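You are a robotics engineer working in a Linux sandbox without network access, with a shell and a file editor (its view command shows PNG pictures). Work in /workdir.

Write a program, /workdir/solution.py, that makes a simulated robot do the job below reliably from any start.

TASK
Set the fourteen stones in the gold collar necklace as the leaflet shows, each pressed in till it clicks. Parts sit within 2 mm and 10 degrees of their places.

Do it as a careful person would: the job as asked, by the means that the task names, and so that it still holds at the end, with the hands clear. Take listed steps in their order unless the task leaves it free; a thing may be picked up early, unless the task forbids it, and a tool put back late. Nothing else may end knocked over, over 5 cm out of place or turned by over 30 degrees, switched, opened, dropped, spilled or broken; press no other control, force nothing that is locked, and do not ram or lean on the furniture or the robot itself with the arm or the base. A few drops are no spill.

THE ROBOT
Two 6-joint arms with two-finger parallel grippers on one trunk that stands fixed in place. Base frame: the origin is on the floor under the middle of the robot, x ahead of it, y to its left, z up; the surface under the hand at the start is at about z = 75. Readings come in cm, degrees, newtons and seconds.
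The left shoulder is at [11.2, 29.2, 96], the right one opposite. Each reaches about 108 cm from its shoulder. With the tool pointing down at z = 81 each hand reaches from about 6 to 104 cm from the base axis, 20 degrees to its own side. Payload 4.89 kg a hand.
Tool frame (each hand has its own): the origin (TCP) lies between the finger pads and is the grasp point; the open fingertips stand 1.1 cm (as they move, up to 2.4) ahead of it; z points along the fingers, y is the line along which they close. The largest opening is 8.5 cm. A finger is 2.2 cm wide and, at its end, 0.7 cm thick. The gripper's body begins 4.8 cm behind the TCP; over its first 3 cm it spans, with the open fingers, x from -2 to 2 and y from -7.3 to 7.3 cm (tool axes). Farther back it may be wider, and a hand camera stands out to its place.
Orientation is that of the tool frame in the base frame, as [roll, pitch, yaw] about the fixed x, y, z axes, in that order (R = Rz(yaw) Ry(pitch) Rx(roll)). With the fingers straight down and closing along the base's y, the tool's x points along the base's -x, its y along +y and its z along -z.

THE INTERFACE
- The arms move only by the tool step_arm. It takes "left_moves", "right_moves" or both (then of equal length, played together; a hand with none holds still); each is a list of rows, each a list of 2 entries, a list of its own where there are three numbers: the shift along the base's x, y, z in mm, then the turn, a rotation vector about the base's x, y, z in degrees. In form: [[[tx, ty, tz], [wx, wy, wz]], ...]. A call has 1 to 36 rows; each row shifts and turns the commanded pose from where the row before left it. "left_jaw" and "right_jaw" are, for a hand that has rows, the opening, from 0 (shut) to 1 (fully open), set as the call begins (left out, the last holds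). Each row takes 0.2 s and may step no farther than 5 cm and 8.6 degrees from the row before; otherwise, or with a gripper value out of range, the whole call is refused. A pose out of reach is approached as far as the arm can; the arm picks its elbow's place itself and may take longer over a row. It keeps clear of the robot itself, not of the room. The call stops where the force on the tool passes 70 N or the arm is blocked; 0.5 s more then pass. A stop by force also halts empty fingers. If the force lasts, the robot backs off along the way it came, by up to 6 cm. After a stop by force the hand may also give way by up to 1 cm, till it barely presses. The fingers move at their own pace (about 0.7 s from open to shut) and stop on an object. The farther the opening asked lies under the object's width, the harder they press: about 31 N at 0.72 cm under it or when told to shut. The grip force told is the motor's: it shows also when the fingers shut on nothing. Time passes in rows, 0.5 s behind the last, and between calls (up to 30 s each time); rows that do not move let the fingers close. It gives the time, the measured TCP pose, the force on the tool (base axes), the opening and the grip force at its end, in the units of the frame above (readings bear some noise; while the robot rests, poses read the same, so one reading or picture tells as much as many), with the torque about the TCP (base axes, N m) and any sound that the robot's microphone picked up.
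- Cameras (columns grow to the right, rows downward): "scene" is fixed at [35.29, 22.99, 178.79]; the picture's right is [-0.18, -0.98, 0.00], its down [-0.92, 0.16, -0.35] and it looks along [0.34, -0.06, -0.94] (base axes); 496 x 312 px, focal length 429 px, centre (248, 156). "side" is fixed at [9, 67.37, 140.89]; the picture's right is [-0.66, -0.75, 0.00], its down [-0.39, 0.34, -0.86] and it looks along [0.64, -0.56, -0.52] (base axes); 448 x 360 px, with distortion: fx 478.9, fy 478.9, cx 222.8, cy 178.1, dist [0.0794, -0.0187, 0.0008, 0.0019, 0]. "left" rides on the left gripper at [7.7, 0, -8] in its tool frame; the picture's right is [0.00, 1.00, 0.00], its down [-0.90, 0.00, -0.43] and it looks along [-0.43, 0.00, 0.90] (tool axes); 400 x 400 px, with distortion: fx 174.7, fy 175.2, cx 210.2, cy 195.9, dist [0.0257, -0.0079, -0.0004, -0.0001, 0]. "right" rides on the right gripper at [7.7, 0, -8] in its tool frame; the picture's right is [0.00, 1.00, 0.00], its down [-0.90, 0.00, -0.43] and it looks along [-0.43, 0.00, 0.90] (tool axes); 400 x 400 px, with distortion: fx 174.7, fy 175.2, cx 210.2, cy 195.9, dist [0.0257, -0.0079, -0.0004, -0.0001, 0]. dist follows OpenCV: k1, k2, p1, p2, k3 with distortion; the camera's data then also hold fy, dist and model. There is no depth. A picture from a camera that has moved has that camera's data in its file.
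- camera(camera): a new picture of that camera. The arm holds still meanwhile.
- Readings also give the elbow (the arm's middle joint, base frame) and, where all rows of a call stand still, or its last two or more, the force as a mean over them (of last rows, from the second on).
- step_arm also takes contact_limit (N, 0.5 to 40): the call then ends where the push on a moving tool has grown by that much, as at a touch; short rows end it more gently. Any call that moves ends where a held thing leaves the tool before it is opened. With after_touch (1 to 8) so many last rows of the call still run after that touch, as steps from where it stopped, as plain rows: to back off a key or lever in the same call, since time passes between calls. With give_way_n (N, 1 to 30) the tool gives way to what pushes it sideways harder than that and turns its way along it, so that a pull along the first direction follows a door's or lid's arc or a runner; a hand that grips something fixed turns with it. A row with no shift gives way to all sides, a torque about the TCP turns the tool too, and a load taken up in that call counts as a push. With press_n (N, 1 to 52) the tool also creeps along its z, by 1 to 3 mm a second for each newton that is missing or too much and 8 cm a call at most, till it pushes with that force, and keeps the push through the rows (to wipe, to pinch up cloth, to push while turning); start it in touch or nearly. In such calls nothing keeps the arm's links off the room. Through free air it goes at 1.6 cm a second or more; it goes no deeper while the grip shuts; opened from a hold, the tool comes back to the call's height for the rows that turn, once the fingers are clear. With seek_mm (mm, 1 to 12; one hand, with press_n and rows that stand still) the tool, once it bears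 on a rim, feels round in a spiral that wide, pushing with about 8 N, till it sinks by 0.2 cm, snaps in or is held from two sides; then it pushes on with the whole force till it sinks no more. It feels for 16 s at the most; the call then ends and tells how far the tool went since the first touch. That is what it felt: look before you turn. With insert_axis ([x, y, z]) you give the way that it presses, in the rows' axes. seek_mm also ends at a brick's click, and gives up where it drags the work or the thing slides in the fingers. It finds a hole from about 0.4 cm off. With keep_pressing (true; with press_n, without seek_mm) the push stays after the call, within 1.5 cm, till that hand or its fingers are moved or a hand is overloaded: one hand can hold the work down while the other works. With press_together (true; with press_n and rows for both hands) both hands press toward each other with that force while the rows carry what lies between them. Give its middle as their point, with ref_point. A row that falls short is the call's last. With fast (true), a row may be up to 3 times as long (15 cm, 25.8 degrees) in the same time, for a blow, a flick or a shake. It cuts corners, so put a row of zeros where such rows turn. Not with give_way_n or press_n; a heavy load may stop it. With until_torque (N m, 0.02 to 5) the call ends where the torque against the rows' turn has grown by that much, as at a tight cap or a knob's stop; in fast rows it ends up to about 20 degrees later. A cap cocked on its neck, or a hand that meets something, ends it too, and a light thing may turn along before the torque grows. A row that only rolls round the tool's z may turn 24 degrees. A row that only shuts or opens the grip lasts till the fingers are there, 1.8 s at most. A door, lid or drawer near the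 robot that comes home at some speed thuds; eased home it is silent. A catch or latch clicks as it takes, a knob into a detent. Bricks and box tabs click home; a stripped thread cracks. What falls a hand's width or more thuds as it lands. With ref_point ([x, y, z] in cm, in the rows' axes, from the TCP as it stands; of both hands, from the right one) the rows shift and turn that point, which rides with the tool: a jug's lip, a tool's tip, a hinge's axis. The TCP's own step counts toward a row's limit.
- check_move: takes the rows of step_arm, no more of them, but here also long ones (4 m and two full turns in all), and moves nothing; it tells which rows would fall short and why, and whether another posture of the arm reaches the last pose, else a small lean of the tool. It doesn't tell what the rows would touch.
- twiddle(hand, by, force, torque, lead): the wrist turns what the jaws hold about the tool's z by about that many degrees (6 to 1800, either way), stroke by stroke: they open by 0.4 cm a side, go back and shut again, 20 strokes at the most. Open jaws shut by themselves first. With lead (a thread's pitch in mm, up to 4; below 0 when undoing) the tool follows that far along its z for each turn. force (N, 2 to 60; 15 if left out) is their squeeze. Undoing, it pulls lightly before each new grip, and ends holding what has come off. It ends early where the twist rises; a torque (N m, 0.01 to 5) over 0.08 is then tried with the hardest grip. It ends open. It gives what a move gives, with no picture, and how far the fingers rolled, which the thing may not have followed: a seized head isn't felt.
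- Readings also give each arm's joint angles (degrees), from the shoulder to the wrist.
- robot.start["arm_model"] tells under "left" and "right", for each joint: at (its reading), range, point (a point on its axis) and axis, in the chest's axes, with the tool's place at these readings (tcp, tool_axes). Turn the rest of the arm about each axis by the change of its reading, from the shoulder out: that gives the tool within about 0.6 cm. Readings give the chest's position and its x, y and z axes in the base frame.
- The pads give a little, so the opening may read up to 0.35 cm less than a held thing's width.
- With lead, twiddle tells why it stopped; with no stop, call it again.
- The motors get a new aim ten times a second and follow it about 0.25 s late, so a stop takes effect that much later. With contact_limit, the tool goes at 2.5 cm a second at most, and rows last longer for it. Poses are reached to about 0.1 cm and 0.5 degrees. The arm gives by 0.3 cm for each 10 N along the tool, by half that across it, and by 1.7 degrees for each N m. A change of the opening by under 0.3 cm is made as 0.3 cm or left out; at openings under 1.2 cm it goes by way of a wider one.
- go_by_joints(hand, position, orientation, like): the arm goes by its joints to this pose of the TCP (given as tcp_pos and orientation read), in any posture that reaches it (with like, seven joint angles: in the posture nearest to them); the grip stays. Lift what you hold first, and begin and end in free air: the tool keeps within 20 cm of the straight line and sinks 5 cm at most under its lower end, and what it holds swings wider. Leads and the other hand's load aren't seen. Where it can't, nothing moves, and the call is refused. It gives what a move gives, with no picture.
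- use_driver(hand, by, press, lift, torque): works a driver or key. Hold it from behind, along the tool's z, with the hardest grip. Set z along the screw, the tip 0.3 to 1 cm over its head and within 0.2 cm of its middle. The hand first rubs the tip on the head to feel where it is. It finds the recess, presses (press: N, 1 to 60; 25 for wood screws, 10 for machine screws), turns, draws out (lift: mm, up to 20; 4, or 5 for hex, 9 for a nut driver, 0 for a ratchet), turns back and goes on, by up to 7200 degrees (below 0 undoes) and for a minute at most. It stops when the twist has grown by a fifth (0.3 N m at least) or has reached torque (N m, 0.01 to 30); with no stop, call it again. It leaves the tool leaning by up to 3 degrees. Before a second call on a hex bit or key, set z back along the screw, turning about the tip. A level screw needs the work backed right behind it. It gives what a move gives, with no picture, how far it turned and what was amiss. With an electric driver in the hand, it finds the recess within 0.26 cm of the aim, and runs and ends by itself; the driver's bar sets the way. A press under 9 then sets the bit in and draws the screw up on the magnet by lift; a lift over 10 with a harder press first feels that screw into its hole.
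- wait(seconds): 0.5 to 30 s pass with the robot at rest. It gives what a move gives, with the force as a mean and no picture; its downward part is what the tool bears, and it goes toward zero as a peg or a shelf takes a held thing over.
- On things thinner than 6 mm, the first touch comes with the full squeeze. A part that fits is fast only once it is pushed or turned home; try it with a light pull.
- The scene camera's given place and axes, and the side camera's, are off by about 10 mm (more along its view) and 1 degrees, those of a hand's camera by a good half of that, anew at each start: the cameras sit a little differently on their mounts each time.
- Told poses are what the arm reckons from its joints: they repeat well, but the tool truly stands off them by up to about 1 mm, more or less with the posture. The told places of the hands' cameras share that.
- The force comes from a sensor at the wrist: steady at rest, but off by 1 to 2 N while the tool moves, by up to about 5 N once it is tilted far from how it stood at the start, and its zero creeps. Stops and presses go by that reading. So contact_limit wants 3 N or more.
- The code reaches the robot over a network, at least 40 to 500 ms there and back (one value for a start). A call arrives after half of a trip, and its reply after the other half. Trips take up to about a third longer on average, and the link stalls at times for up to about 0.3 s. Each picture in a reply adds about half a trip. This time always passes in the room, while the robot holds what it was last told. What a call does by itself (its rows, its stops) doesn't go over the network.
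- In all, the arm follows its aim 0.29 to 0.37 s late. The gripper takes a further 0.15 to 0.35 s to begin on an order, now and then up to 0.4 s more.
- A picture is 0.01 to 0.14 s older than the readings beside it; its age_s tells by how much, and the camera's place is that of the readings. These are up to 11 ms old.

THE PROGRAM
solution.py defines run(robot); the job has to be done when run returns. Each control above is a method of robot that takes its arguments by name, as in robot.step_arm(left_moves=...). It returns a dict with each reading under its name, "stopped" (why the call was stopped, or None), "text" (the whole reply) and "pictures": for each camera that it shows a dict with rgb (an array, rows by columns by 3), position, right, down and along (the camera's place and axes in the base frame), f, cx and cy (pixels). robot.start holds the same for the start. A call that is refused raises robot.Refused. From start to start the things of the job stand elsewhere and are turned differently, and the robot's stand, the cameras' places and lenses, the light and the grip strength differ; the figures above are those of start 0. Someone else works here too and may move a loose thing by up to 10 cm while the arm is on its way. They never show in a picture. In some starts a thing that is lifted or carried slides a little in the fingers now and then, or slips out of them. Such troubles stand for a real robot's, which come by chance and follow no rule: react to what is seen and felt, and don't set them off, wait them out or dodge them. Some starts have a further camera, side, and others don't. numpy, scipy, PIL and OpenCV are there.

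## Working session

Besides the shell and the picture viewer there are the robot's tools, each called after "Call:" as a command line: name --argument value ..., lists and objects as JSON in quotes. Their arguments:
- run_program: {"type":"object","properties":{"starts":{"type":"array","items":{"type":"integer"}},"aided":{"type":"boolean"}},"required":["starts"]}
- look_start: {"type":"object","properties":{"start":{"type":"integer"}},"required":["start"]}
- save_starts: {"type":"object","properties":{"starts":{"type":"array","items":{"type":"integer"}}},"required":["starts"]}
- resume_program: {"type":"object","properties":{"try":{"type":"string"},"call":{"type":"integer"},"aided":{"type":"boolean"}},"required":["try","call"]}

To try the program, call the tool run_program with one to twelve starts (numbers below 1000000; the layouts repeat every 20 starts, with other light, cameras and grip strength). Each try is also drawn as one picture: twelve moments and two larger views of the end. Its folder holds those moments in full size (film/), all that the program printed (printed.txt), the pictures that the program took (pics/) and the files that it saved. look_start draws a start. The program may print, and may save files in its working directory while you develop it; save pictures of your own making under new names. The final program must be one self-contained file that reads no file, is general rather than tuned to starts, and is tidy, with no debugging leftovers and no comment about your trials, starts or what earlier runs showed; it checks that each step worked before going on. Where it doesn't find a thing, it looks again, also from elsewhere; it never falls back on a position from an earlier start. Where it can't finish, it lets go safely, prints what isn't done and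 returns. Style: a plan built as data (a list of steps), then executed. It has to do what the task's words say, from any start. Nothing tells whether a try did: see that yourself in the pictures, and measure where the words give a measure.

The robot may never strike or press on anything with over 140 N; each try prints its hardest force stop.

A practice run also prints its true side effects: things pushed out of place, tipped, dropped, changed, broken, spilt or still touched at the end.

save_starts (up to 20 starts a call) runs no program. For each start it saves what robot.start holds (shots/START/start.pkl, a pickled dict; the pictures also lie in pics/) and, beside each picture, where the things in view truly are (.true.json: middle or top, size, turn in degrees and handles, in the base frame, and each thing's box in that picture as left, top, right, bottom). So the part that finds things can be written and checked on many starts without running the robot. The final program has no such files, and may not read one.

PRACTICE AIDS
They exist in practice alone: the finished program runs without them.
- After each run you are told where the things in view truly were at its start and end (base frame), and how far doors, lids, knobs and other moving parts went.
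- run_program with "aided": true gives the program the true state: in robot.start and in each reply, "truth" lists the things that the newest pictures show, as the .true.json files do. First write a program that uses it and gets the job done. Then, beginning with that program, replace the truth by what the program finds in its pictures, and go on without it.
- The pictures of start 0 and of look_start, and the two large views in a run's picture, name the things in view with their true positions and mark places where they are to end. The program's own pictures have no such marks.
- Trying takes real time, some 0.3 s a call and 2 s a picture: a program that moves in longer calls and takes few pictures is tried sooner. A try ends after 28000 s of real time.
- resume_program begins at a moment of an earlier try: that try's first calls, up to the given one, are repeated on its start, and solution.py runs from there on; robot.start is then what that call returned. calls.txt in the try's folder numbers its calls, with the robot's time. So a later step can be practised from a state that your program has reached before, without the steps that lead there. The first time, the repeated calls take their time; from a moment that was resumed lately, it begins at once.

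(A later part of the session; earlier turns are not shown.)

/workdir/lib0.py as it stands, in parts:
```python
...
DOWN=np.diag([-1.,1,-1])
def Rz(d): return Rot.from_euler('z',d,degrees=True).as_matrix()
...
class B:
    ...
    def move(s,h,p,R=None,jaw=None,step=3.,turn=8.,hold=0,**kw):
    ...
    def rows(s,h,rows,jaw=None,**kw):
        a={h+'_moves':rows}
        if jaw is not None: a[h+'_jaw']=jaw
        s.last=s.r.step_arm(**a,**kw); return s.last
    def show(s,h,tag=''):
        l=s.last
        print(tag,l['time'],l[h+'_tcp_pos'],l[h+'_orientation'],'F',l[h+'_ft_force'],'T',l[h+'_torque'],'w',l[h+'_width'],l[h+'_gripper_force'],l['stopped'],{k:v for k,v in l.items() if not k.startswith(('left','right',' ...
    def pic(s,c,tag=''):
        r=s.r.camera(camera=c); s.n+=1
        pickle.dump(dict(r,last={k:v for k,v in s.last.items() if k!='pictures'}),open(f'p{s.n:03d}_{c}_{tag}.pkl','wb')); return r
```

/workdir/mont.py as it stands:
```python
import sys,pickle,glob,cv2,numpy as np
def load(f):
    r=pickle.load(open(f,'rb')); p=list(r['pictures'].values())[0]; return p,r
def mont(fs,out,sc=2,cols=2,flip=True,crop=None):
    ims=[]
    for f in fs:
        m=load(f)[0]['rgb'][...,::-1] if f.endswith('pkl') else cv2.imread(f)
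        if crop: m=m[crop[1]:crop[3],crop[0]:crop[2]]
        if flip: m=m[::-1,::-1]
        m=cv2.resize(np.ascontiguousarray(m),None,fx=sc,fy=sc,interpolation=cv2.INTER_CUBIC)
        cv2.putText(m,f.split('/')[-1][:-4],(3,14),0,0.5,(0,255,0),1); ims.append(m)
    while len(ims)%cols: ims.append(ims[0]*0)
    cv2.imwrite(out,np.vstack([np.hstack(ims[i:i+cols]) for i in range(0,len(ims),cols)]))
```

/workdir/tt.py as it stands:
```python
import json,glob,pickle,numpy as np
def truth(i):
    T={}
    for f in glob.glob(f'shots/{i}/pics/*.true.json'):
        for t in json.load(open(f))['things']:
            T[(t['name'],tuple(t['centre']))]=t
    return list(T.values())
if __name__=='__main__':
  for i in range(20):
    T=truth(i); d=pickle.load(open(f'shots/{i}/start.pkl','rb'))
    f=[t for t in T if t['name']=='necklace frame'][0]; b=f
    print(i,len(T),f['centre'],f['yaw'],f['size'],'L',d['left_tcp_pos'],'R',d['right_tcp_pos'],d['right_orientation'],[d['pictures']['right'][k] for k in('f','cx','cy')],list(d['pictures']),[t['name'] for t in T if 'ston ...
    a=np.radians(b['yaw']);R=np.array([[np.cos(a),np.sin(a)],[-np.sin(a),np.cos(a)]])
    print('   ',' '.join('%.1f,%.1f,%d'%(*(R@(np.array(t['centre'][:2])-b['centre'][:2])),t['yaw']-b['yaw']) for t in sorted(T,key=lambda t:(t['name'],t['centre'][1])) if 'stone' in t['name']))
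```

Call:
run_program --starts '[0]' --aided true

```text
start 0: the program ran to its end; ended at 76 s after 53 calls; force stops 0; side effects: none; picture: runs/004_start0/film.png
truly, at the start (base frame, cm): purple oblong stone middle [71.7, -7.5, 78.1], turned -79.0 degrees; pink round stone middle [76.7, 23.5, 78.1], turned -109.0 degrees; pink round stone middle [76.7, -7.5, 78.1], turned -95.0 degrees; teal square stone middle [66.7, 23.5, 78.1], turned -57.0 degrees; teal square stone middle [61.7, -7.5, 78.1], turned -62.0 degrees; yellow round stone middle [75.2, -13.0, 78.1], turned -66.0 degrees; yellow round stone middle [71.7, 23.5, 78.1], turned -98.0 degrees; teal teardrop stone middle [64.2, 29.0, 78.1], turned -91.0 degrees; purple oval stone middle [64.2, -13.0, 78.1], turned -78.0 degrees; purple oval stone middle [75.2, 29.0, 78.1], turned -121.0 degrees; pink teardrop stone middle [61.7, 23.5, 78.1], turned -86.0 degrees; pink teardrop stone middle [69.7, -13.0, 78.1], turned -106.0 degrees; teal oval stone middle [69.7, 29.0, 78.1], turned -63.0 degrees; teal oval stone middle [66.7, -7.5, 78.1], turned -121.0 degrees; necklace frame middle [69.4, 8.0, 77.8], turned -90.0 degrees; necklace board middle [69.2, 8.0, 76.7], turned -90.0 degrees
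truly, at the end (base frame, cm): purple oblong stone middle [65.5, 8.0, 78.3], turned -90.0 degrees; pink round stone middle [76.7, 23.5, 78.1], turned -109.0 degrees; pink round stone middle [76.7, -7.5, 78.1], turned -95.0 degrees; teal square stone middle [66.7, 23.5, 78.1], turned -57.0 degrees; teal square stone middle [61.7, -7.5, 78.1], turned -62.0 degrees; yellow round stone middle [75.2, -13.0, 78.1], turned -66.0 degrees; yellow round stone middle [71.7, 23.5, 78.1], turned -98.0 degrees; teal teardrop stone middle [64.2, 29.0, 78.1], turned -91.0 degrees; purple oval stone middle [64.2, -13.0, 78.1], turned -78.0 degrees; purple oval stone middle [75.2, 29.0, 78.1], turned -121.0 degrees; pink teardrop stone middle [61.7, 23.5, 78.1], turned -86.0 degrees; pink teardrop stone middle [69.7, -13.0, 78.1], turned -106.0 degrees; teal oval stone middle [69.7, 29.0, 78.1], turned -63.0 degrees; teal oval stone middle [66.7, -7.5, 78.1], turned -121.0 degrees; necklace frame middle [69.4, 8.0, 77.8], turned -90.0 degrees; necklace board middle [69.2, 8.0, 76.7], turned -90.0 degrees
]
press 56.8 [65.44, 7.97, 80.59] [-179.9, 0.3, 179.8] F [-3.9, -0.6, 17.7] T [0.05, 0.08, 0.01] w 1.8 25.6 None {} []
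press 58.2 [65.44, 7.97, 80.58] [-179.9, 0.3, 179.8] F [-4.4, -0.7, 19.6] T [0.0, 0.1, 0.01] w 1.8 25.6 None {} []
press 59.7 [65.41, 7.97, 80.5] [-179.9, 0.3, 179.8] F [-4.0, -0.6, 19.8] T [-0.02, 0.15, 0.0] w 1.8 25.3 None {'heard': 'snap'} []
press 61.1 [65.41, 7.97, 80.5] [-179.9, 0.3, 179.8] F [-4.6, -1.0, 22.0] T [-0.02, 0.16, 0.01] w 1.8 25.6 None {} []
press 62.6 [65.41, 7.97, 80.5] [-179.9, 0.3, 179.8] F [-5.3, -1.4, 23.8] T [-0.03, 0.15, 0.0] w 1.8 25.6 None {} []
press 64.0 [65.41, 7.97, 80.5] [-179.9, 0.3, 179.8] F [-5.8, -2.1, 25.9] T [0.01, 0.16, 0.0] w 1.8 25.3 None {} []
press 65.5 [65.42, 7.97, 80.47] [-179.9, 0.2, 179.8] F [-5.8, -2.7, 27.4] T [0.07, 0.21, 0.0] w 1.8 25.7 None {} []
press 67.0 [65.42, 7.97, 80.47] [-179.9, 0.2, 179.8] F [-6.9, -2.9, 29.5] T [0.01, 0.2, -0.01] w 1.8 25.3 None {} []
press 68.4 [65.43, 7.97, 80.47] [-179.9, 0.3, 179.8] F [-7.5, -3.1, 31.5] T [-0.01, 0.19, -0.01] w 1.8 25.9 None {} []
press 69.9 [65.43, 7.98, 80.47] [-179.9, 0.3, 179.8] F [-8.2, -3.5, 33.7] T [-0.03, 0.18, 0.0] w 1.8 25.6 None {} []
time: 69.9
left_tcp_pos: [61.1, 50.1, 111.02]
left_orientation: [180.0, 0.2, -179.9]
left_ft_force: [0.4, 0.0, 0.1]
left_mean force: [0.39, -0.15, -0.03]
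left_torque: [0.01, 0.05, 0.0]
left_width: 8.53
left_gripper_force: 0.0
left_joint angles: [-22.3, 6.8, 0.0, 87.7, 94.6, 90.0, -22.2]
left_elbow: [10.9, 43.3, 138.2]
right_tcp_pos: [65.43, 7.98, 80.47]
right_orientation: [-179.9, 0.3, 179.8]
right_ft_force: [-8.2, -3.5, 33.7]
right_mean force: [-7.61, -3.6, 33.32]
right_torque: [-0.03, 0.18, 0.0]
right_width: 1.8
right_gripper_force: 25.6
right_joint angles: [30.2, 49.4, 0.0, 69.8, 119.3, 90.2, 30.4]
right_elbow: [33.5, -25.2, 123.69]
right joints allow a turn about the tool's z of: [140.0, -200.0]
chest position: [-0.07, -0.02, 96.01]
chest axes: [[1.0, 0.0, 0.0009], [0.0, 1.0, 0.0002], [-0.0009, -0.0002, 1.0]]
[('purple oblong stone', [65.5, 8.0, 78.3], -90.0, 0, [77.8, 78.8]), ('necklace frame', [69.4, 8.0, 77.8], -90.0, 0, [77.5, 78.1])]
ease 71.7 [65.43, 7.98, 80.47] [-179.9, 0.2, 179.8] F [-4.9, -1.4, 22.0] T [0.05, 0.13, 0.03] w 1.8 25.7 None {} []
open 74.4 [65.43, 7.97, 80.47] [-180.0, 0.2, 179.8] F [0.1, -0.4, 0.2] T [0.04, 0.01, 0.0] w 2.52 0.0 None {} []
[('purple oblong stone', [65.5, 8.0, 78.3], -90.0, 0, [77.8, 78.8]), ('necklace frame', [69.4, 8.0, 77.8], -90.0, 0, [77.5, 78.1])]
```

```bash
cd /workdir; head -34 runs/004_start0/printed.txt | cut -c1-170; python3 -c "
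from mont import *
fs=sorted(glob.glob('runs/004_start0/p*.pkl'));print(len(fs))
mont(fs[:2],'v/a.png',2.4,2,crop=(0,60,400,280))
mont(fs[2:],'v/b.png',5,3,crop=(145,170,265,280))
"
```

```text
 11.5 [61.1, -3.06, 80.37] [-180.0, -0.1, 180.0] F [0.1, -0.1, 0.2] T [0.01, 0.0, -0.01] w 1.77 0.1 None {} []
touch 13.0 [61.11, -3.04, 80.27] [-180.0, -0.1, 180.0] F [-0.5, -0.6, 0.6] T [0.09, -0.07, 0.01] w 1.77 0.0 None {} []
touch 14.4 [61.12, -3.04, 80.16] [-180.0, -0.1, 180.0] F [-0.2, 0.1, 0.3] T [-0.02, -0.04, 0.02] w 1.77 0.1 None {} []
touch 15.9 [61.11, -3.05, 80.09] [-180.0, -0.1, 180.0] F [0.1, -0.2, 0.5] T [0.03, 0.0, 0.01] w 1.77 0.1 None {} []
touch 17.4 [61.1, -3.06, 80.01] [-180.0, 0.0, 180.0] F [0.0, -0.1, 1.5] T [0.02, -0.03, 0.01] w 1.77 0.1 None {} []
touch 18.8 [61.1, -3.08, 80.01] [-180.0, 0.0, 180.0] F [-0.8, -0.1, 5.2] T [0.01, -0.02, 0.02] w 1.71 0.1 None {} []
touch 20.3 [61.1, -3.08, 80.01] [-180.0, 0.0, 180.0] F [-1.0, -0.2, 4.9] T [0.02, -0.05, 0.01] w 1.71 0.0 None {} []
touch 21.8 [61.1, -3.07, 80.01] [-180.0, 0.0, 180.0] F [-1.5, -0.3, 7.2] T [-0.02, -0.01, 0.02] w 1.71 0.0 None {} []
touch 23.3 [61.1, -3.07, 80.01] [-180.0, 0.0, 180.0] F [-2.0, -0.8, 9.4] T [-0.02, 0.02, 0.0] w 1.71 0.1 None {} []
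at 28.5 [71.64, -7.63, 80.31] [-179.8, 0.2, -168.7] F [0.1, -0.5, 0.0] T [0.07, 0.0, 0.02] w 3.04 0.0 None {} []
[('purple oblong stone', [71.7, -7.5, 78.1], -79.0, 0, [77.6, 78.6]), ('necklace frame', [69.4, 8.0, 77.8], -90.0, 0, [77.5, 78.1])]
grip 31.1 [71.64, -7.64, 80.32] [-179.8, 0.2, -168.7] F [0.1, -0.5, 0.9] T [0.04, -0.02, 0.01] w 1.8 25.6 None {} []
[('purple oblong stone', [71.7, -7.6, 78.1], -79.0, 0, [77.6, 78.7]), ('necklace frame', [69.4, 8.0, 77.8], -90.0, 0, [77.5, 78.1])]
lift 33.0 [71.6, -7.64, 82.97] [-180.0, -0.1, -169.2] F [0.5, 0.0, -0.2] T [0.0, 0.05, -0.02] w 1.8 25.4 None {} []
[('purple oblong stone', [71.7, -7.6, 80.8], -79.0, 1, [80.2, 81.3]), ('necklace frame', [69.4, 8.0, 77.8], -90.0, 0, [77.5, 78.1])]
over 37.3 [65.37, 7.84, 81.03] [-179.7, 0.1, 179.8] F [0.5, -0.1, 0.3] T [0.01, 0.06, -0.01] w 1.8 25.3 None {} []
[('purple oblong stone', [65.4, 7.8, 78.8], -90.0, 0, [78.3, 79.4]), ('necklace frame', [69.4, 8.0, 77.8], -90.0, 0, [77.5, 78.1])]
press 39.2 [65.35, 7.83, 80.94] [-179.7, 0.1, 179.8] F [0.3, -0.1, 0.6] T [0.0, 0.03, 0.0] w 1.8 25.5 None {} []
press 40.6 [65.37, 7.83, 80.82] [-179.7, 0.1, 179.8] F [0.1, -0.2, 0.2] T [0.02, 0.0, 0.0] w 1.8 25.1 None {} []
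press 42.1 [65.39, 7.93, 80.74] [-179.8, 0.1, 179.8] F [1.0, 1.8, 0.6] T [0.16, 0.02, 0.0] w 1.8 25.6 None {} []
press 43.5 [65.4, 7.95, 80.63] [-179.7, 0.1, 179.8] F [0.4, 1.0, 0.6] T [0.02, -0.01, -0.01] w 1.8 25.7 None {} []
press 45.0 [65.39, 7.93, 80.62] [-179.9, 0.1, 179.8] F [0.6, 2.8, 2.2] T [0.04, 0.03, 0.01] w 1.8 26.1 None {} []
press 46.5 [65.39, 7.94, 80.62] [-179.9, 0.2, 179.8] F [0.1, 2.3, 3.6] T [0.07, 0.01, 0.01] w 1.8 25.7 None {} []
press 48.0 [65.4, 7.94, 80.61] [-179.9, 0.2, 179.8] F [-0.3, 1.9, 5.9] T [0.08, 0.0, 0.01] w 1.8 25.4 None {} []
press 49.4 [65.42, 7.94, 80.61] [-179.9, 0.2, 179.8] F [-0.6, 1.8, 7.8] T [0.05, 0.03, 0.01] w 1.8 25.1 None {} []
press 50.9 [65.43, 7.94, 80.6] [-179.9, 0.2, 179.8] F [-1.4, 1.6, 9.8] T [0.0, 0.06, 0.0] w 1.8 25.5 None {} []
press 52.4 [65.43, 7.95, 80.6] [-179.9, 0.2, 179.8] F [-2.1, 0.8, 11.9] T [0.07, 0.02, 0.0] w 1.8 25.7 None {} []
press 53.8 [65.44, 7.96, 80.59] [-179.9, 0.3, 179.8] F [-2.0, 1.0, 13.5] T [0.02, 0.09, 0.01] w 1.8 25.8 None {} []
press 55.3 [65.44, 7.97, 80.59] [-179.9, 0.3, 179.8] F [-2.9, 0.3, 15.7] T [0.0, 0.11, 0.01] w 1.8 25.4 None {} []
press 56.8 [65.44, 7.97, 80.59] [-179.9, 0.3, 179.8] F [-3.9, -0.6, 17.7] T [0.05, 0.08, 0.01] w 1.8 25.6 None {} []
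press 58.2 [65.44, 7.97, 80.58] [-179.9, 0.3, 179.8] F [-4.4, -0.7, 19.6] T [0.0, 0.1, 0.01] w 1.8 25.6 None {} []
press 59.7 [65.41, 7.97, 80.5] [-179.9, 0.3, 179.8] F [-4.0, -0.6, 19.8] T [-0.02, 0.15, 0.0] w 1.8 25.3 None {'heard': 'snap'} []
press 61.1 [65.41, 7.97, 80.5] [-179.9, 0.3, 179.8] F [-4.6, -1.0, 22.0] T [-0.02, 0.16, 0.01] w 1.8 25.6 None {} []
press 62.6 [65.41, 7.97, 80.5] [-179.9, 0.3, 179.8] F [-5.3, -1.4, 23.8] T [-0.03, 0.15, 0.0] w 1.8 25.6 None {} []
8
```

View /workdir/v/a.png

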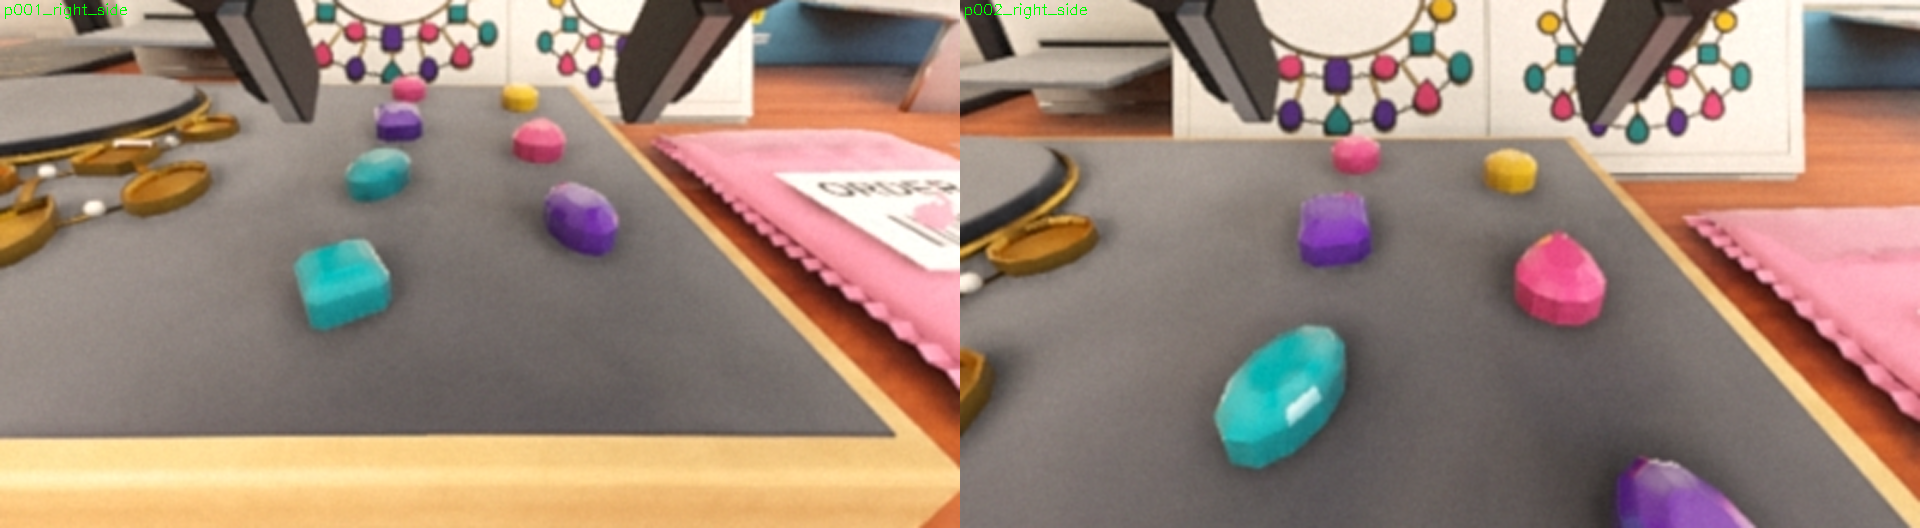

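View /workdir/v/b.png

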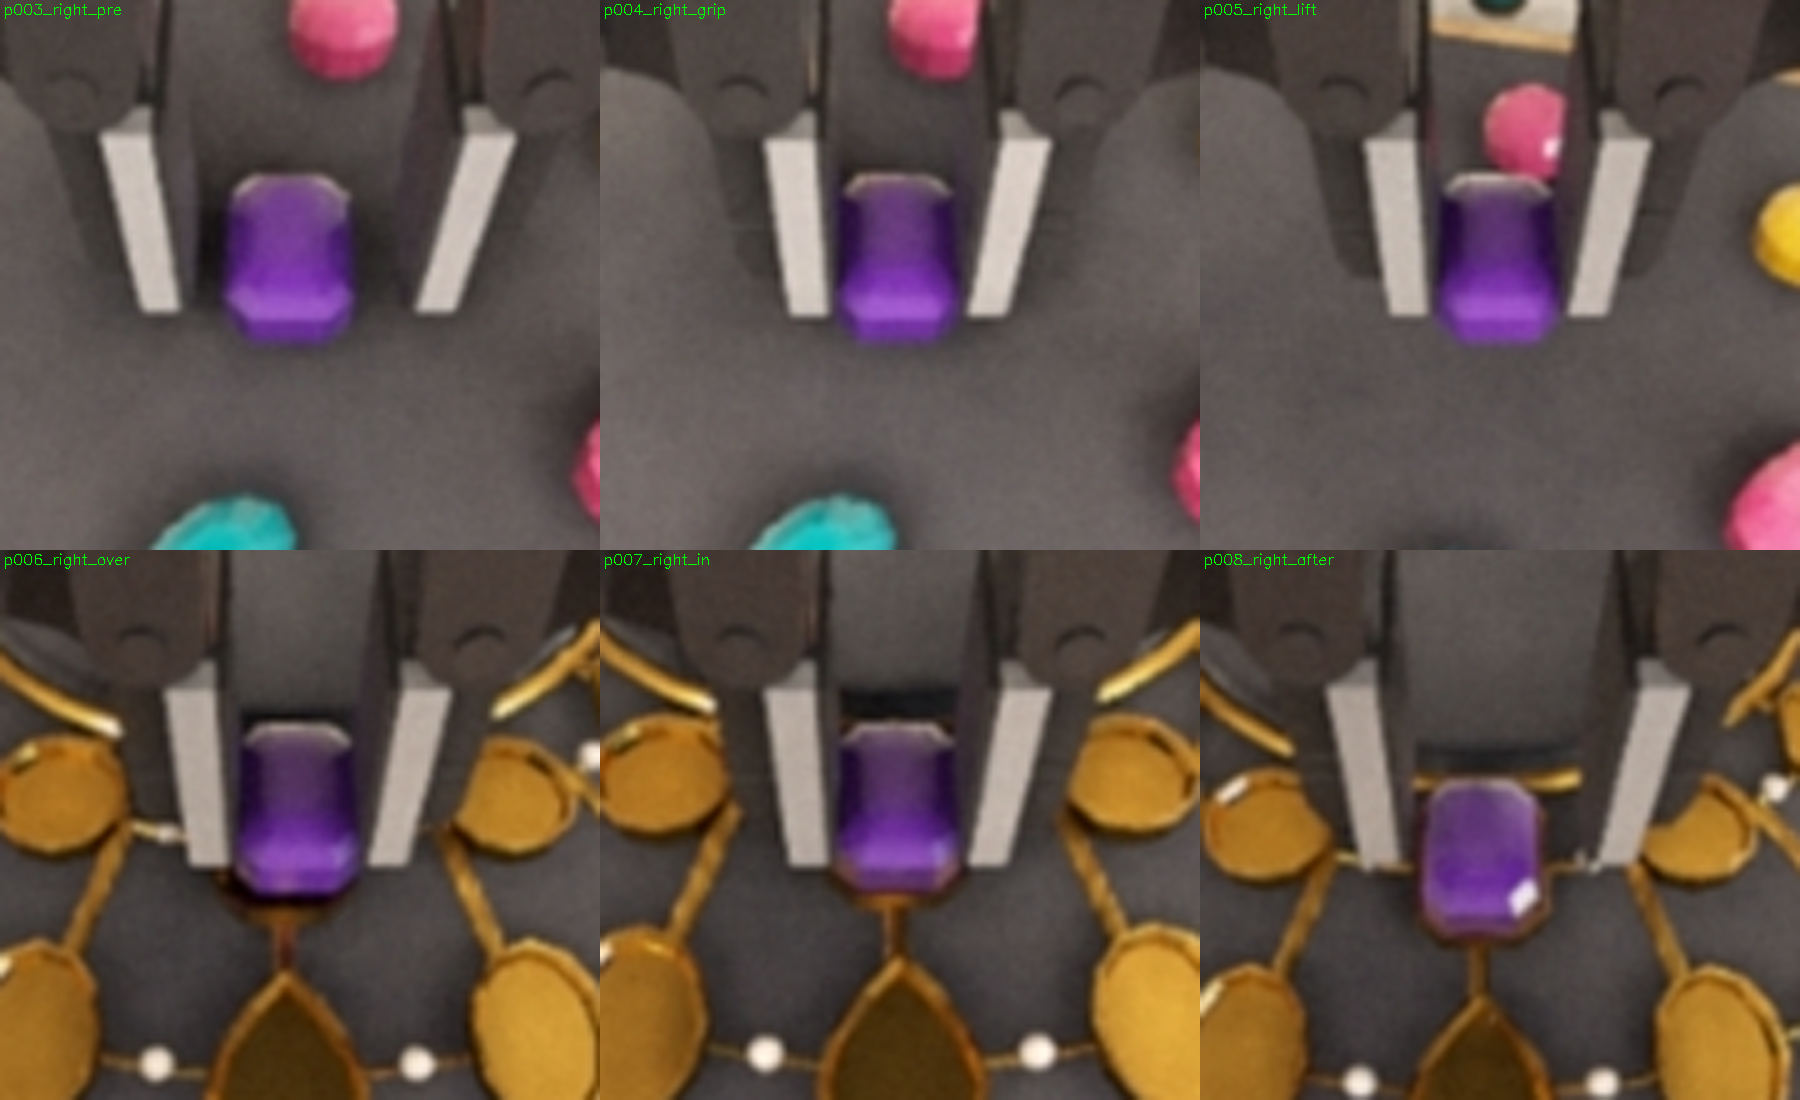

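```bash
cd /workdir; cat lib0.py > solution.py; cat >> solution.py <<'E'
def run(robot):
    b=B(robot); h='right'; o=np.array([69.2-.07,8-.03,0]); c=o+[3.6,0,0]
    def tr(r,n,p):
        print('   ',[(t['name'],t['centre'],t['yaw'],t['tilt'],t['foot_top_z']) for t in r.get('truth',[]) if t['name']=='necklace frame' or t['name'].startswith(n) and t['centre'][1]<9], (p-c+[72.8,8,0]).round(2))
    Z=[[[0]*3,[0]*3]]
    def cup(row,a): A,Bb=((7.3,8.2),(11.2,11.6))[row]; a=np.radians(a); return c+[-A*np.cos(a),-Bb*np.sin(a),0]
    b.move(h,o+[-3,-15,90],DOWN)
    for n,p,yaw,q,err,eyaw,off,mode in (('pink round',[7.5,-15.5],-5,cup(0,26),[0,0],15,0,'press'),('yellow',[6,-21],84,cup(0,78),[-.2,0],90,0,'press'),('teal square',[-7.5,-15.5],28,cup(0,52),[0,0],8,-.4,'press'),
          ('purple oval',[-5,-21],12,cup(1,18),[.2,.25],0,0,'seek'),('teal oval',[-2.5,-15.5],-31,cup(1,54),[.15,0],5,0,'press'),('pink tear',[.5,-21],-16,cup(1,36),[0,0],0,-.3,'tip')):
        print(n); R=Rz(yaw)@DOWN; P=o+[*p,0]+Rz(yaw)@[off,0,0]; z=np.array([0,0,1.])
        b.move(h,P+83*z,R,jaw=2.9/8.5); b.move(h,P+80.4*z,R,hold=2); b.rows(h,Z*4,jaw=0.); b.show(h,'grip')
        b.move(h,P+83*z,R,hold=2); tr(b.pic(h,'lift'),n,P)
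        R=Rz(eyaw)@DOWN; Q=q+[*err,0]+Rz(eyaw)@[off,0,0]
        b.move(h,Q+83*z,R,hold=2); b.move(h,Q+81.2*z,R,hold=2); b.show(h,'over'); tr(b.pic(h,'over'),n,q)
        b.move(h,Q+80.5*z,R,step=.15,hold=2); b.show(h,'down'); tr(b.pic(h,'down'),n,q)
        if mode=='press': b.rows(h,Z*8,press_n=32)
        if mode=='seek': b.rows(h,Z*8,press_n=32,seek_mm=4); print(b.last['text'].split('chest axes')[1])
        b.show(h,mode); b.rows(h,Z*3); b.show(h,'rest')
        b.rows(h,Z*4,jaw=(b.last['right_width']+.45)/8.5); b.show(h,'open')
        b.move(h,Q+83*z,R,hold=2); b.show(h,'up'); tr(b.pic(h,'after'),n,q)
        if mode=='tip':
            b.rows(h,Z*4,jaw=0); b.move(h,Q+81.6*z,R,hold=2); b.rows(h,Z*8,press_n=5); b.show(h,'light'); b.rows(h,Z*8,press_n=35); b.show(h,'tip'); b.rows(h,Z*8,press_n=50); b.show(h,'tip'); b.rows(h,Z*8,press_n=5); b.show(h,'light')
            b.move(h,Q+83*z,R,hold=2); tr(b.pic(h,'after'),n,q)
E
```

```text
(no output)
```

Call:
run_program --starts '[0]' --aided true

```text
start 0: the program ran to its end; ended at 155 s after 98 calls; force stops 0; side effects: none; picture: runs/005_start0/film.png
truly, at the start (base frame, cm): purple oblong stone middle [71.7, -7.5, 78.1], turned -79.0 degrees; pink round stone middle [76.7, 23.5, 78.1], turned -109.0 degrees; pink round stone middle [76.7, -7.5, 78.1], turned -95.0 degrees; teal square stone middle [66.7, 23.5, 78.1], turned -57.0 degrees; teal square stone middle [61.7, -7.5, 78.1], turned -62.0 degrees; yellow round stone middle [75.2, -13.0, 78.1], turned -66.0 degrees; yellow round stone middle [71.7, 23.5, 78.1], turned -98.0 degrees; teal teardrop stone middle [64.2, 29.0, 78.1], turned -91.0 degrees; purple oval stone middle [64.2, -13.0, 78.1], turned -78.0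 degrees; purple oval stone middle [75.2, 29.0, 78.1], turned -121.0 degrees; pink teardrop stone middle [61.7, 23.5, 78.1], turned -86.0 degrees; pink teardrop stone middle [69.7, -13.0, 78.1], turned -106.0 degrees; teal oval stone middle [69.7, 29.0, 78.1], turned -63.0 degrees; teal oval stone middle [66.7, -7.5, 78.1], turned -121.0 degrees; necklace frame middle [69.4, 8.0, 77.8], turned -90.0 degrees; necklace board middle [69.2, 8.0, 76.7], turned -90.0 degrees
truly, at the end (base frame, cm): purple oblong stone middle [71.7, -7.5, 78.1], turned -79.0 degrees; pink round stone middle [76.7, 23.5, 78.1], turned -109.0 degrees; pink round stone middle [66.3, 4.4, 78.3], turned -74.0 degrees; teal square stone middle [66.7, 23.5, 78.1], turned -57.0 degrees; teal square stone middle [68.4, 1.5, 78.4], turned -87.0 degrees; yellow round stone middle [71.3, 0.0, 78.3], turned -59.0 degrees; yellow round stone middle [71.7, 23.5, 78.1], turned -98.0 degrees; teal teardrop stone middle [64.2, 29.0, 78.1], turned -91.0 degrees; purple oval stone middle [62.2, 4.4, 78.3], turned -89.0 degrees; purple oval stone middle [75.2, 29.0, 78.1], turned -121.0 degrees; pink teardrop stone middle [61.7, 23.5, 78.1], turned -86.0 degrees; pink teardrop stone middle [63.8, 1.2, 78.3], turned -89.0 degrees; teal oval stone middle [69.7, 29.0, 78.1], turned -63.0 degrees; teal oval stone middle [66.3, -1.4, 78.3], turned -87.0 degrees; necklace frame middle [69.4, 8.0, 77.8], turned -90.0 degrees; necklace board middle [69.2, 8.0, 76.7], turned -90.0 degrees
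1.59 31.2 None {} []
open 117.8 [66.31, -1.43, 80.47] [179.8, -0.3, -174.8] F [0.4, -0.3, 0.3] T [0.04, 0.03, -0.01] w 2.03 0.1 None {} []
up 119.3 [66.26, -1.42, 81.51] [179.9, 0.2, -175.3] F [0.1, -0.4, -0.4] T [0.05, 0.0, -0.03] w 2.03 0.1 None {} []
    [('teal oval stone', [66.3, -1.4, 78.3], -87.0, 0, [77.8, 78.8]), ('necklace frame', [69.4, 8.0, 77.8], -90.0, 0, [77.5, 78.1])] [66.22 -1.38  0.  ]
pink tear
grip 125.0 [69.25, -12.93, 80.39] [-179.9, -0.1, 163.5] F [0.1, -0.3, 0.3] T [0.02, -0.01, 0.0] w 1.88 30.5 None {} []
    [('pink teardrop stone', [69.8, -13.1, 80.7], -105.0, 0, [80.2, 81.2]), ('necklace frame', [69.4, 8.0, 77.8], -90.0, 0, [77.5, 78.1])] [ 69.41 -12.92   0.  ]
over 131.0 [63.33, 1.12, 81.19] [-180.0, 0.2, -180.0] F [0.2, -0.1, 0.3] T [0.01, 0.03, 0.0] w 1.88 31.4 None {} []
    [('pink teardrop stone', [63.8, 1.1, 78.9], -89.0, 0, [78.4, 79.5]), ('necklace frame', [69.4, 8.0, 77.8], -90.0, 0, [77.5, 78.1])] [63.74  1.18  0.  ]
down 133.6 [63.33, 1.16, 80.67] [179.9, -0.3, 180.0] F [-0.9, -1.3, 3.8] T [-0.03, 0.0, -0.01] w 1.88 31.3 None {} []
    [('pink teardrop stone', [63.8, 1.2, 78.4], -89.0, 0, [77.9, 78.9]), ('necklace frame', [69.4, 8.0, 77.8], -90.0, 0, [77.5, 78.1])] [63.74  1.18  0.  ]
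tip 133.6 [63.33, 1.16, 80.67] [179.9, -0.3, 180.0] F [-0.9, -1.3, 3.8] T [-0.03, 0.0, -0.01] w 1.88 31.3 None {} []
rest 135.4 [63.33, 1.16, 80.66] [179.9, -0.3, 180.0] F [-0.9, -1.4, 3.8] T [0.0, -0.01, -0.01] w 1.88 30.4 None {} []
open 137.5 [63.35, 1.18, 80.49] [179.9, -0.3, 180.0] F [-0.2, 0.1, 0.5] T [-0.03, -0.05, 0.0] w 2.32 0.0 None {} []
up 139.0 [63.4, 1.16, 83.03] [180.0, 0.1, 180.0] F [0.0, -0.1, -0.3] T [0.01, -0.02, -0.01] w 2.32 0.1 None {} []
    [('pink teardrop stone', [63.8, 1.2, 78.4], -89.0, 0, [77.9, 78.9]), ('necklace frame', [69.4, 8.0, 77.8], -90.0, 0, [77.5, 78.1])] [63.74  1.18  0.  ]
light 145.6 [63.39, 1.17, 81.3] [180.0, 0.3, 179.9] F [0.2, -1.4, 4.2] T [0.1, -0.06, 0.0] w 0.0 20.9 None {} []
tip 148.0 [63.37, 1.14, 81.16] [180.0, 0.4, 179.9] F [-9.5, -6.2, 33.3] T [-0.05, 0.16, -0.03] w 0.0 20.9 None {'heard': 'snap'} []
tip 150.5 [63.37, 1.14, 81.14] [180.0, 0.5, 179.9] F [-13.6, -8.8, 50.3] T [-0.11, 0.25, -0.03] w 0.0 20.3 None {} []
light 152.9 [63.38, 1.14, 81.18] [-180.0, 0.1, 179.9] F [-1.3, -1.5, 4.6] T [0.07, 0.05, 0.0] w 0.0 20.6 None {} []
    [('pink teardrop stone', [63.8, 1.2, 78.3], -89.0, 0, [77.8, 78.8]), ('necklace frame', [69.4, 8.0, 77.8], -90.0, 0, [77.5, 78.1])] [63.74  1.18  0.  ]
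```

```bash
cd /workdir; head -56 runs/005_start0/printed.txt | sed "s/, ('necklace frame', \[69.4, 8.0, 77.8\], -90.0, 0, \[77.5, 78.1\])//; s/ None {} \[\]//; s/ T \[[^]]*\]//" | cut -c1-260
```

```text
pink round
grip 7.8 [76.6, -7.56, 80.37] [179.9, 0.1, 174.7] F [0.2, 0.1, 0.4] w 1.8 30.4
    [('pink round stone', [76.7, -7.6, 80.8], -94.0, 0, [80.3, 81.3])] [76.7 -7.5  0. ]
over 13.6 [66.2, 4.37, 81.18] [179.9, 0.1, -165.1] F [-0.1, -0.3, 0.1] w 1.8 30.8
    [('pink round stone', [66.3, 4.4, 78.9], -74.0, 0, [78.4, 79.5])] [66.24  4.41  0.  ]
down 16.2 [66.16, 4.41, 80.67] [179.9, 0.2, -165.1] F [-0.2, -0.5, 3.7] w 1.8 30.9
    [('pink round stone', [66.2, 4.4, 78.4], -74.0, 0, [77.9, 78.9])] [66.24  4.41  0.  ]
press 19.1 [66.17, 4.41, 80.48] [179.9, 0.3, -165.1] F [-8.9, -5.4, 31.9] w 1.8 31.0 None {'heard': 'snap'} []
rest 20.5 [66.17, 4.41, 80.48] [179.9, 0.3, -165.1] F [-8.7, -5.5, 32.2] w 1.8 30.3
open 23.4 [66.18, 4.41, 80.48] [179.9, 0.1, -165.1] F [0.2, -0.2, 0.3] w 2.23 0.0
up 24.9 [66.15, 4.4, 81.42] [179.9, 0.1, -165.1] F [-0.2, -0.2, -0.1] w 2.23 0.1
    [('pink round stone', [66.2, 4.4, 78.3], -74.0, 0, [77.8, 78.8])] [66.24  4.41  0.  ]
yellow
grip 31.7 [75.1, -12.95, 80.35] [-180.0, -0.2, -96.1] F [0.1, -0.2, 0.8] w 1.8 30.3
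    [('yellow round stone', [75.2, -13.1, 80.8], -66.0, 0, [80.3, 81.3])] [ 75.2 -13.    0. ]
over 37.3 [71.01, -0.03, 81.26] [180.0, -0.4, -89.9] F [0.6, -0.2, 0.6] w 1.8 31.4
    [('yellow round stone', [71.1, -0.1, 79.0], -60.0, 0, [78.5, 79.6])] [ 7.128e+01 -2.000e-02  0.000e+00]
down 40.1 [71.08, 0.02, 80.65] [-179.8, 0.1, -89.9] F [1.5, 0.3, 2.9] w 1.8 30.6
    [('yellow round stone', [71.1, 0.0, 78.4], -60.0, 0, [77.9, 78.9]), ('necklace frame', [69.3, 8.0, 77.8], -91.0, 0, [77.5, 78.1])] [ 7.128e+01 -2.000e-02  0.000e+00]
press 42.9 [71.13, 0.01, 80.43] [-179.7, 0.1, -89.9] F [-5.1, -5.1, 31.1] w 1.8 31.0 None {'heard': 'snap'} []
rest 44.4 [71.14, 0.01, 80.43] [-179.7, 0.1, -89.9] F [-5.1, -5.0, 31.3] w 1.8 30.9
open 47.3 [71.14, 0.01, 80.44] [-179.7, 0.1, -89.9] F [0.3, -0.2, 0.2] w 2.23 0.1
up 48.8 [70.88, -0.05, 81.3] [179.8, 0.2, -90.4] F [0.3, -0.4, -0.3] w 2.23 0.1
    [('yellow round stone', [71.2, 0.0, 78.3], -60.0, 0, [77.8, 78.8]), ('necklace frame', [69.4, 8.0, 77.8], -91.0, 0, [77.5, 78.1])] [ 7.128e+01 -2.000e-02  0.000e+00]
teal square
grip 55.3 [61.32, -7.74, 80.4] [-179.8, 0.0, -151.9] F [0.3, -0.4, 0.4] w 1.59 30.8
    [('teal square stone', [61.7, -7.6, 80.7], -62.0, 0, [80.2, 81.3]), ('necklace frame', [69.4, 8.0, 77.8], -91.0, 0, [77.5, 78.1])] [61.35 -7.69  0.  ]
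over 60.7 [67.82, 1.5, 81.26] [-179.9, 0.1, -172.3] F [0.0, -0.4, 0.2] w 1.59 30.9
    [('teal square stone', [68.3, 1.5, 79.0], -83.0, 0, [78.5, 79.5]), ('necklace frame', [69.4, 8.0, 77.8], -91.0, 0, [77.5, 78.1])] [68.31  1.54  0.  ]
down 63.5 [67.78, 1.51, 80.72] [179.8, 0.2, -171.9] F [-1.3, 2.3, 6.0] w 1.59 30.6
    [('teal square stone', [68.2, 1.6, 78.4], -82.0, 0, [77.9, 79.0]), ('necklace frame', [69.4, 8.0, 77.8], -91.0, 0, [77.5, 78.1])] [68.31  1.54  0.  ]
press 66.3 [67.84, 1.53, 80.44] [179.8, 0.6, -172.1] F [-7.3, -2.0, 31.0] w 1.59 31.0
rest 67.8 [67.84, 1.53, 80.44] [179.8, 0.6, -172.1] F [-7.1, -2.2, 31.1] w 1.59 30.9
open 70.5 [67.85, 1.51, 80.46] [179.8, 0.6, -172.1] F [0.1, -0.5, 0.6] w 2.0 0.1
up 71.9 [67.85, 1.29, 81.45] [-180.0, -0.5, -172.1] F [0.3, 0.0, -0.1] w 2.0 0.1
    [('teal square stone', [68.2, 1.6, 78.4], -85.0, 0, [77.9, 78.9])] [68.31  1.54  0.  ]
purple oval
grip 77.9 [64.11, -12.98, 80.38] [-179.7, 0.2, -167.8] F [-0.1, -0.5, 0.2] w 1.59 30.9
    [('purple oval stone', [64.1, -13.0, 80.8], -78.0, 1, [80.2, 81.3])] [ 64.2 -13.    0. ]
over 83.7 [62.31, 4.61, 81.18] [-179.8, 0.0, -179.9] F [0.1, -0.2, 0.3] w 1.59 30.7
    [('purple oval stone', [62.4, 4.6, 78.9], -90.0, 0, [78.4, 79.5])] [62.15  4.42  0.  ]
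down 86.3 [62.32, 4.63, 80.83] [179.6, 0.2, -179.8] F [0.0, -1.6, 6.2] w 1.59 30.8
    [('purple oval stone', [62.4, 4.6, 78.6], -90.0, 1, [78.0, 79.1])] [62.15  4.42  0.  ]
: [[1.0, 0.0, 0.0001], [0.0, 1.0, 0.0], [-0.0001, 0.0, 1.0]]
heard: snap
stopped in row 8 (right hand): it sank and bears again, or is held from two sides; the commanded pose is now the measured one
seek 91.1 [62.06, 4.47, 80.49] [179.9, -0.1, -179.8] F [0.6, -0.7, 1.1] w 1.59 30.9 stopped in row 8 (right hand): it sank and bears again, or is held from two sides; the commanded pose is now the measured one {'the right tool went since the first touch': [-0.
rest 92.8 [62.06, 4.47, 80.49] [179.9, -0.2, -179.8] F [0.3, -0.4, -0.5] w 1.59 30.3
open 95.0 [62.06, 4.47, 80.49] [179.9, -0.2, -179.8] F [0.5, -0.5, -0.1] w 2.03 0.0
up 96.5 [62.33, 4.66, 83.01] [179.9, -0.2, -179.8] F [0.2, -0.5, -0.5] w 2.03 0.0
    [('purple oval stone', [62.1, 4.5, 78.3], -90.0, 0, [77.8, 78.8])] [62.15  4.42  0.  ]
teal oval
grip 102.2 [66.67, -7.53, 80.32] [180.0, 0.3, 149.3] F [0.2, -0.4, 0.3] w 1.59 30.8
    [('teal oval stone', [66.6, -7.5, 80.8], -121.0, 1, [80.3, 81.4])] [66.7 -7.5  0. ]
over 107.8 [66.29, -1.36, 81.16] [180.0, 0.2, -174.8] F [0.5, -0.4, 0.3] w 1.59 30.7
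    [('teal oval stone', [66.3, -1.4, 79.0], -85.0, 0, [78.4, 79.5])] [66.22 -1.38  0.  ]
```

```bash
cd /workdir; cat > hs.py <<'E'
from ba import *
from tt import truth
S={}
for i in range(20):
    d=pickle.load(open(f'shots/{i}/start.pkl','rb'))
    for c in('left','right'):
        im=d['pictures'][c]['rgb'].astype(np.float32); T=[t for t in json.load(open(f'shots/{i}/pics/000_{c}.true.json'))['things'] if 'box' in t and 'stone' in t['name'] and t['box'][3]<225]
        if not T: continue
        g=np.median(np.vstack([im[max(t['box'][1]-8,0):t['box'][3]+8,max(t['box'][0]-8,0):t['box'][2]+8].reshape(-1,3) for t in T]),0)
        S.setdefault('gray',[]).append(np.r_[g/g.mean(),g.mean()])
        hsv=cv2.cvtColor((im*g.mean()/g/255).astype(np.float32),cv2.COLOR_RGB2HSV)
        for t in T:
            l,a,r,b=t['box']; w=hsv[max(a-3,0):b+3,max(l-3,0):r+3].reshape(-1,3); w=w[np.argsort(-w[:,1]*w[:,2])[:25]]
            S.setdefault(t['name'].split()[0],[]).append(np.median(w,0))
for k,v in S.items(): print(k,len(v)); print(np.percentile(v,[0,3,50,97,100],axis=0).T)
E
sed -i '1a import json' hs.py; python3 hs.py
```

```text
gray 39
[[  0.955   0.958   1.029   1.067   1.069]
 [  0.968   0.969   0.99    1.012   1.015]
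 [  0.952   0.953   0.983   1.035   1.054]
 [ 71.333  73.38   88.333 114.24  119.667]]
pink 87
[[nan nan nan nan nan]
 [nan nan nan nan nan]
 [nan nan nan nan nan]]
teal 155
[[nan nan nan nan nan]
 [nan nan nan nan nan]
 [nan nan nan nan nan]]
yellow 38
[[46.597 46.765 50.949 66.052 67.46 ]
 [ 0.039  0.47   0.677  0.767  0.77 ]
 [ 0.269  0.617  0.896  1.006  1.012]]
purple 58
[[nan nan nan nan nan]
 [nan nan nan nan nan]
 [nan nan nan nan nan]]
numpy/_core/fromnumeric.py:3860: RuntimeWarning: Mean of empty slice.
  return _methods._mean(a, axis=axis, dtype=dtype,
numpy/_core/_methods.py:136: RuntimeWarning: invalid value encountered in divide
  ret = um.true_divide(
```

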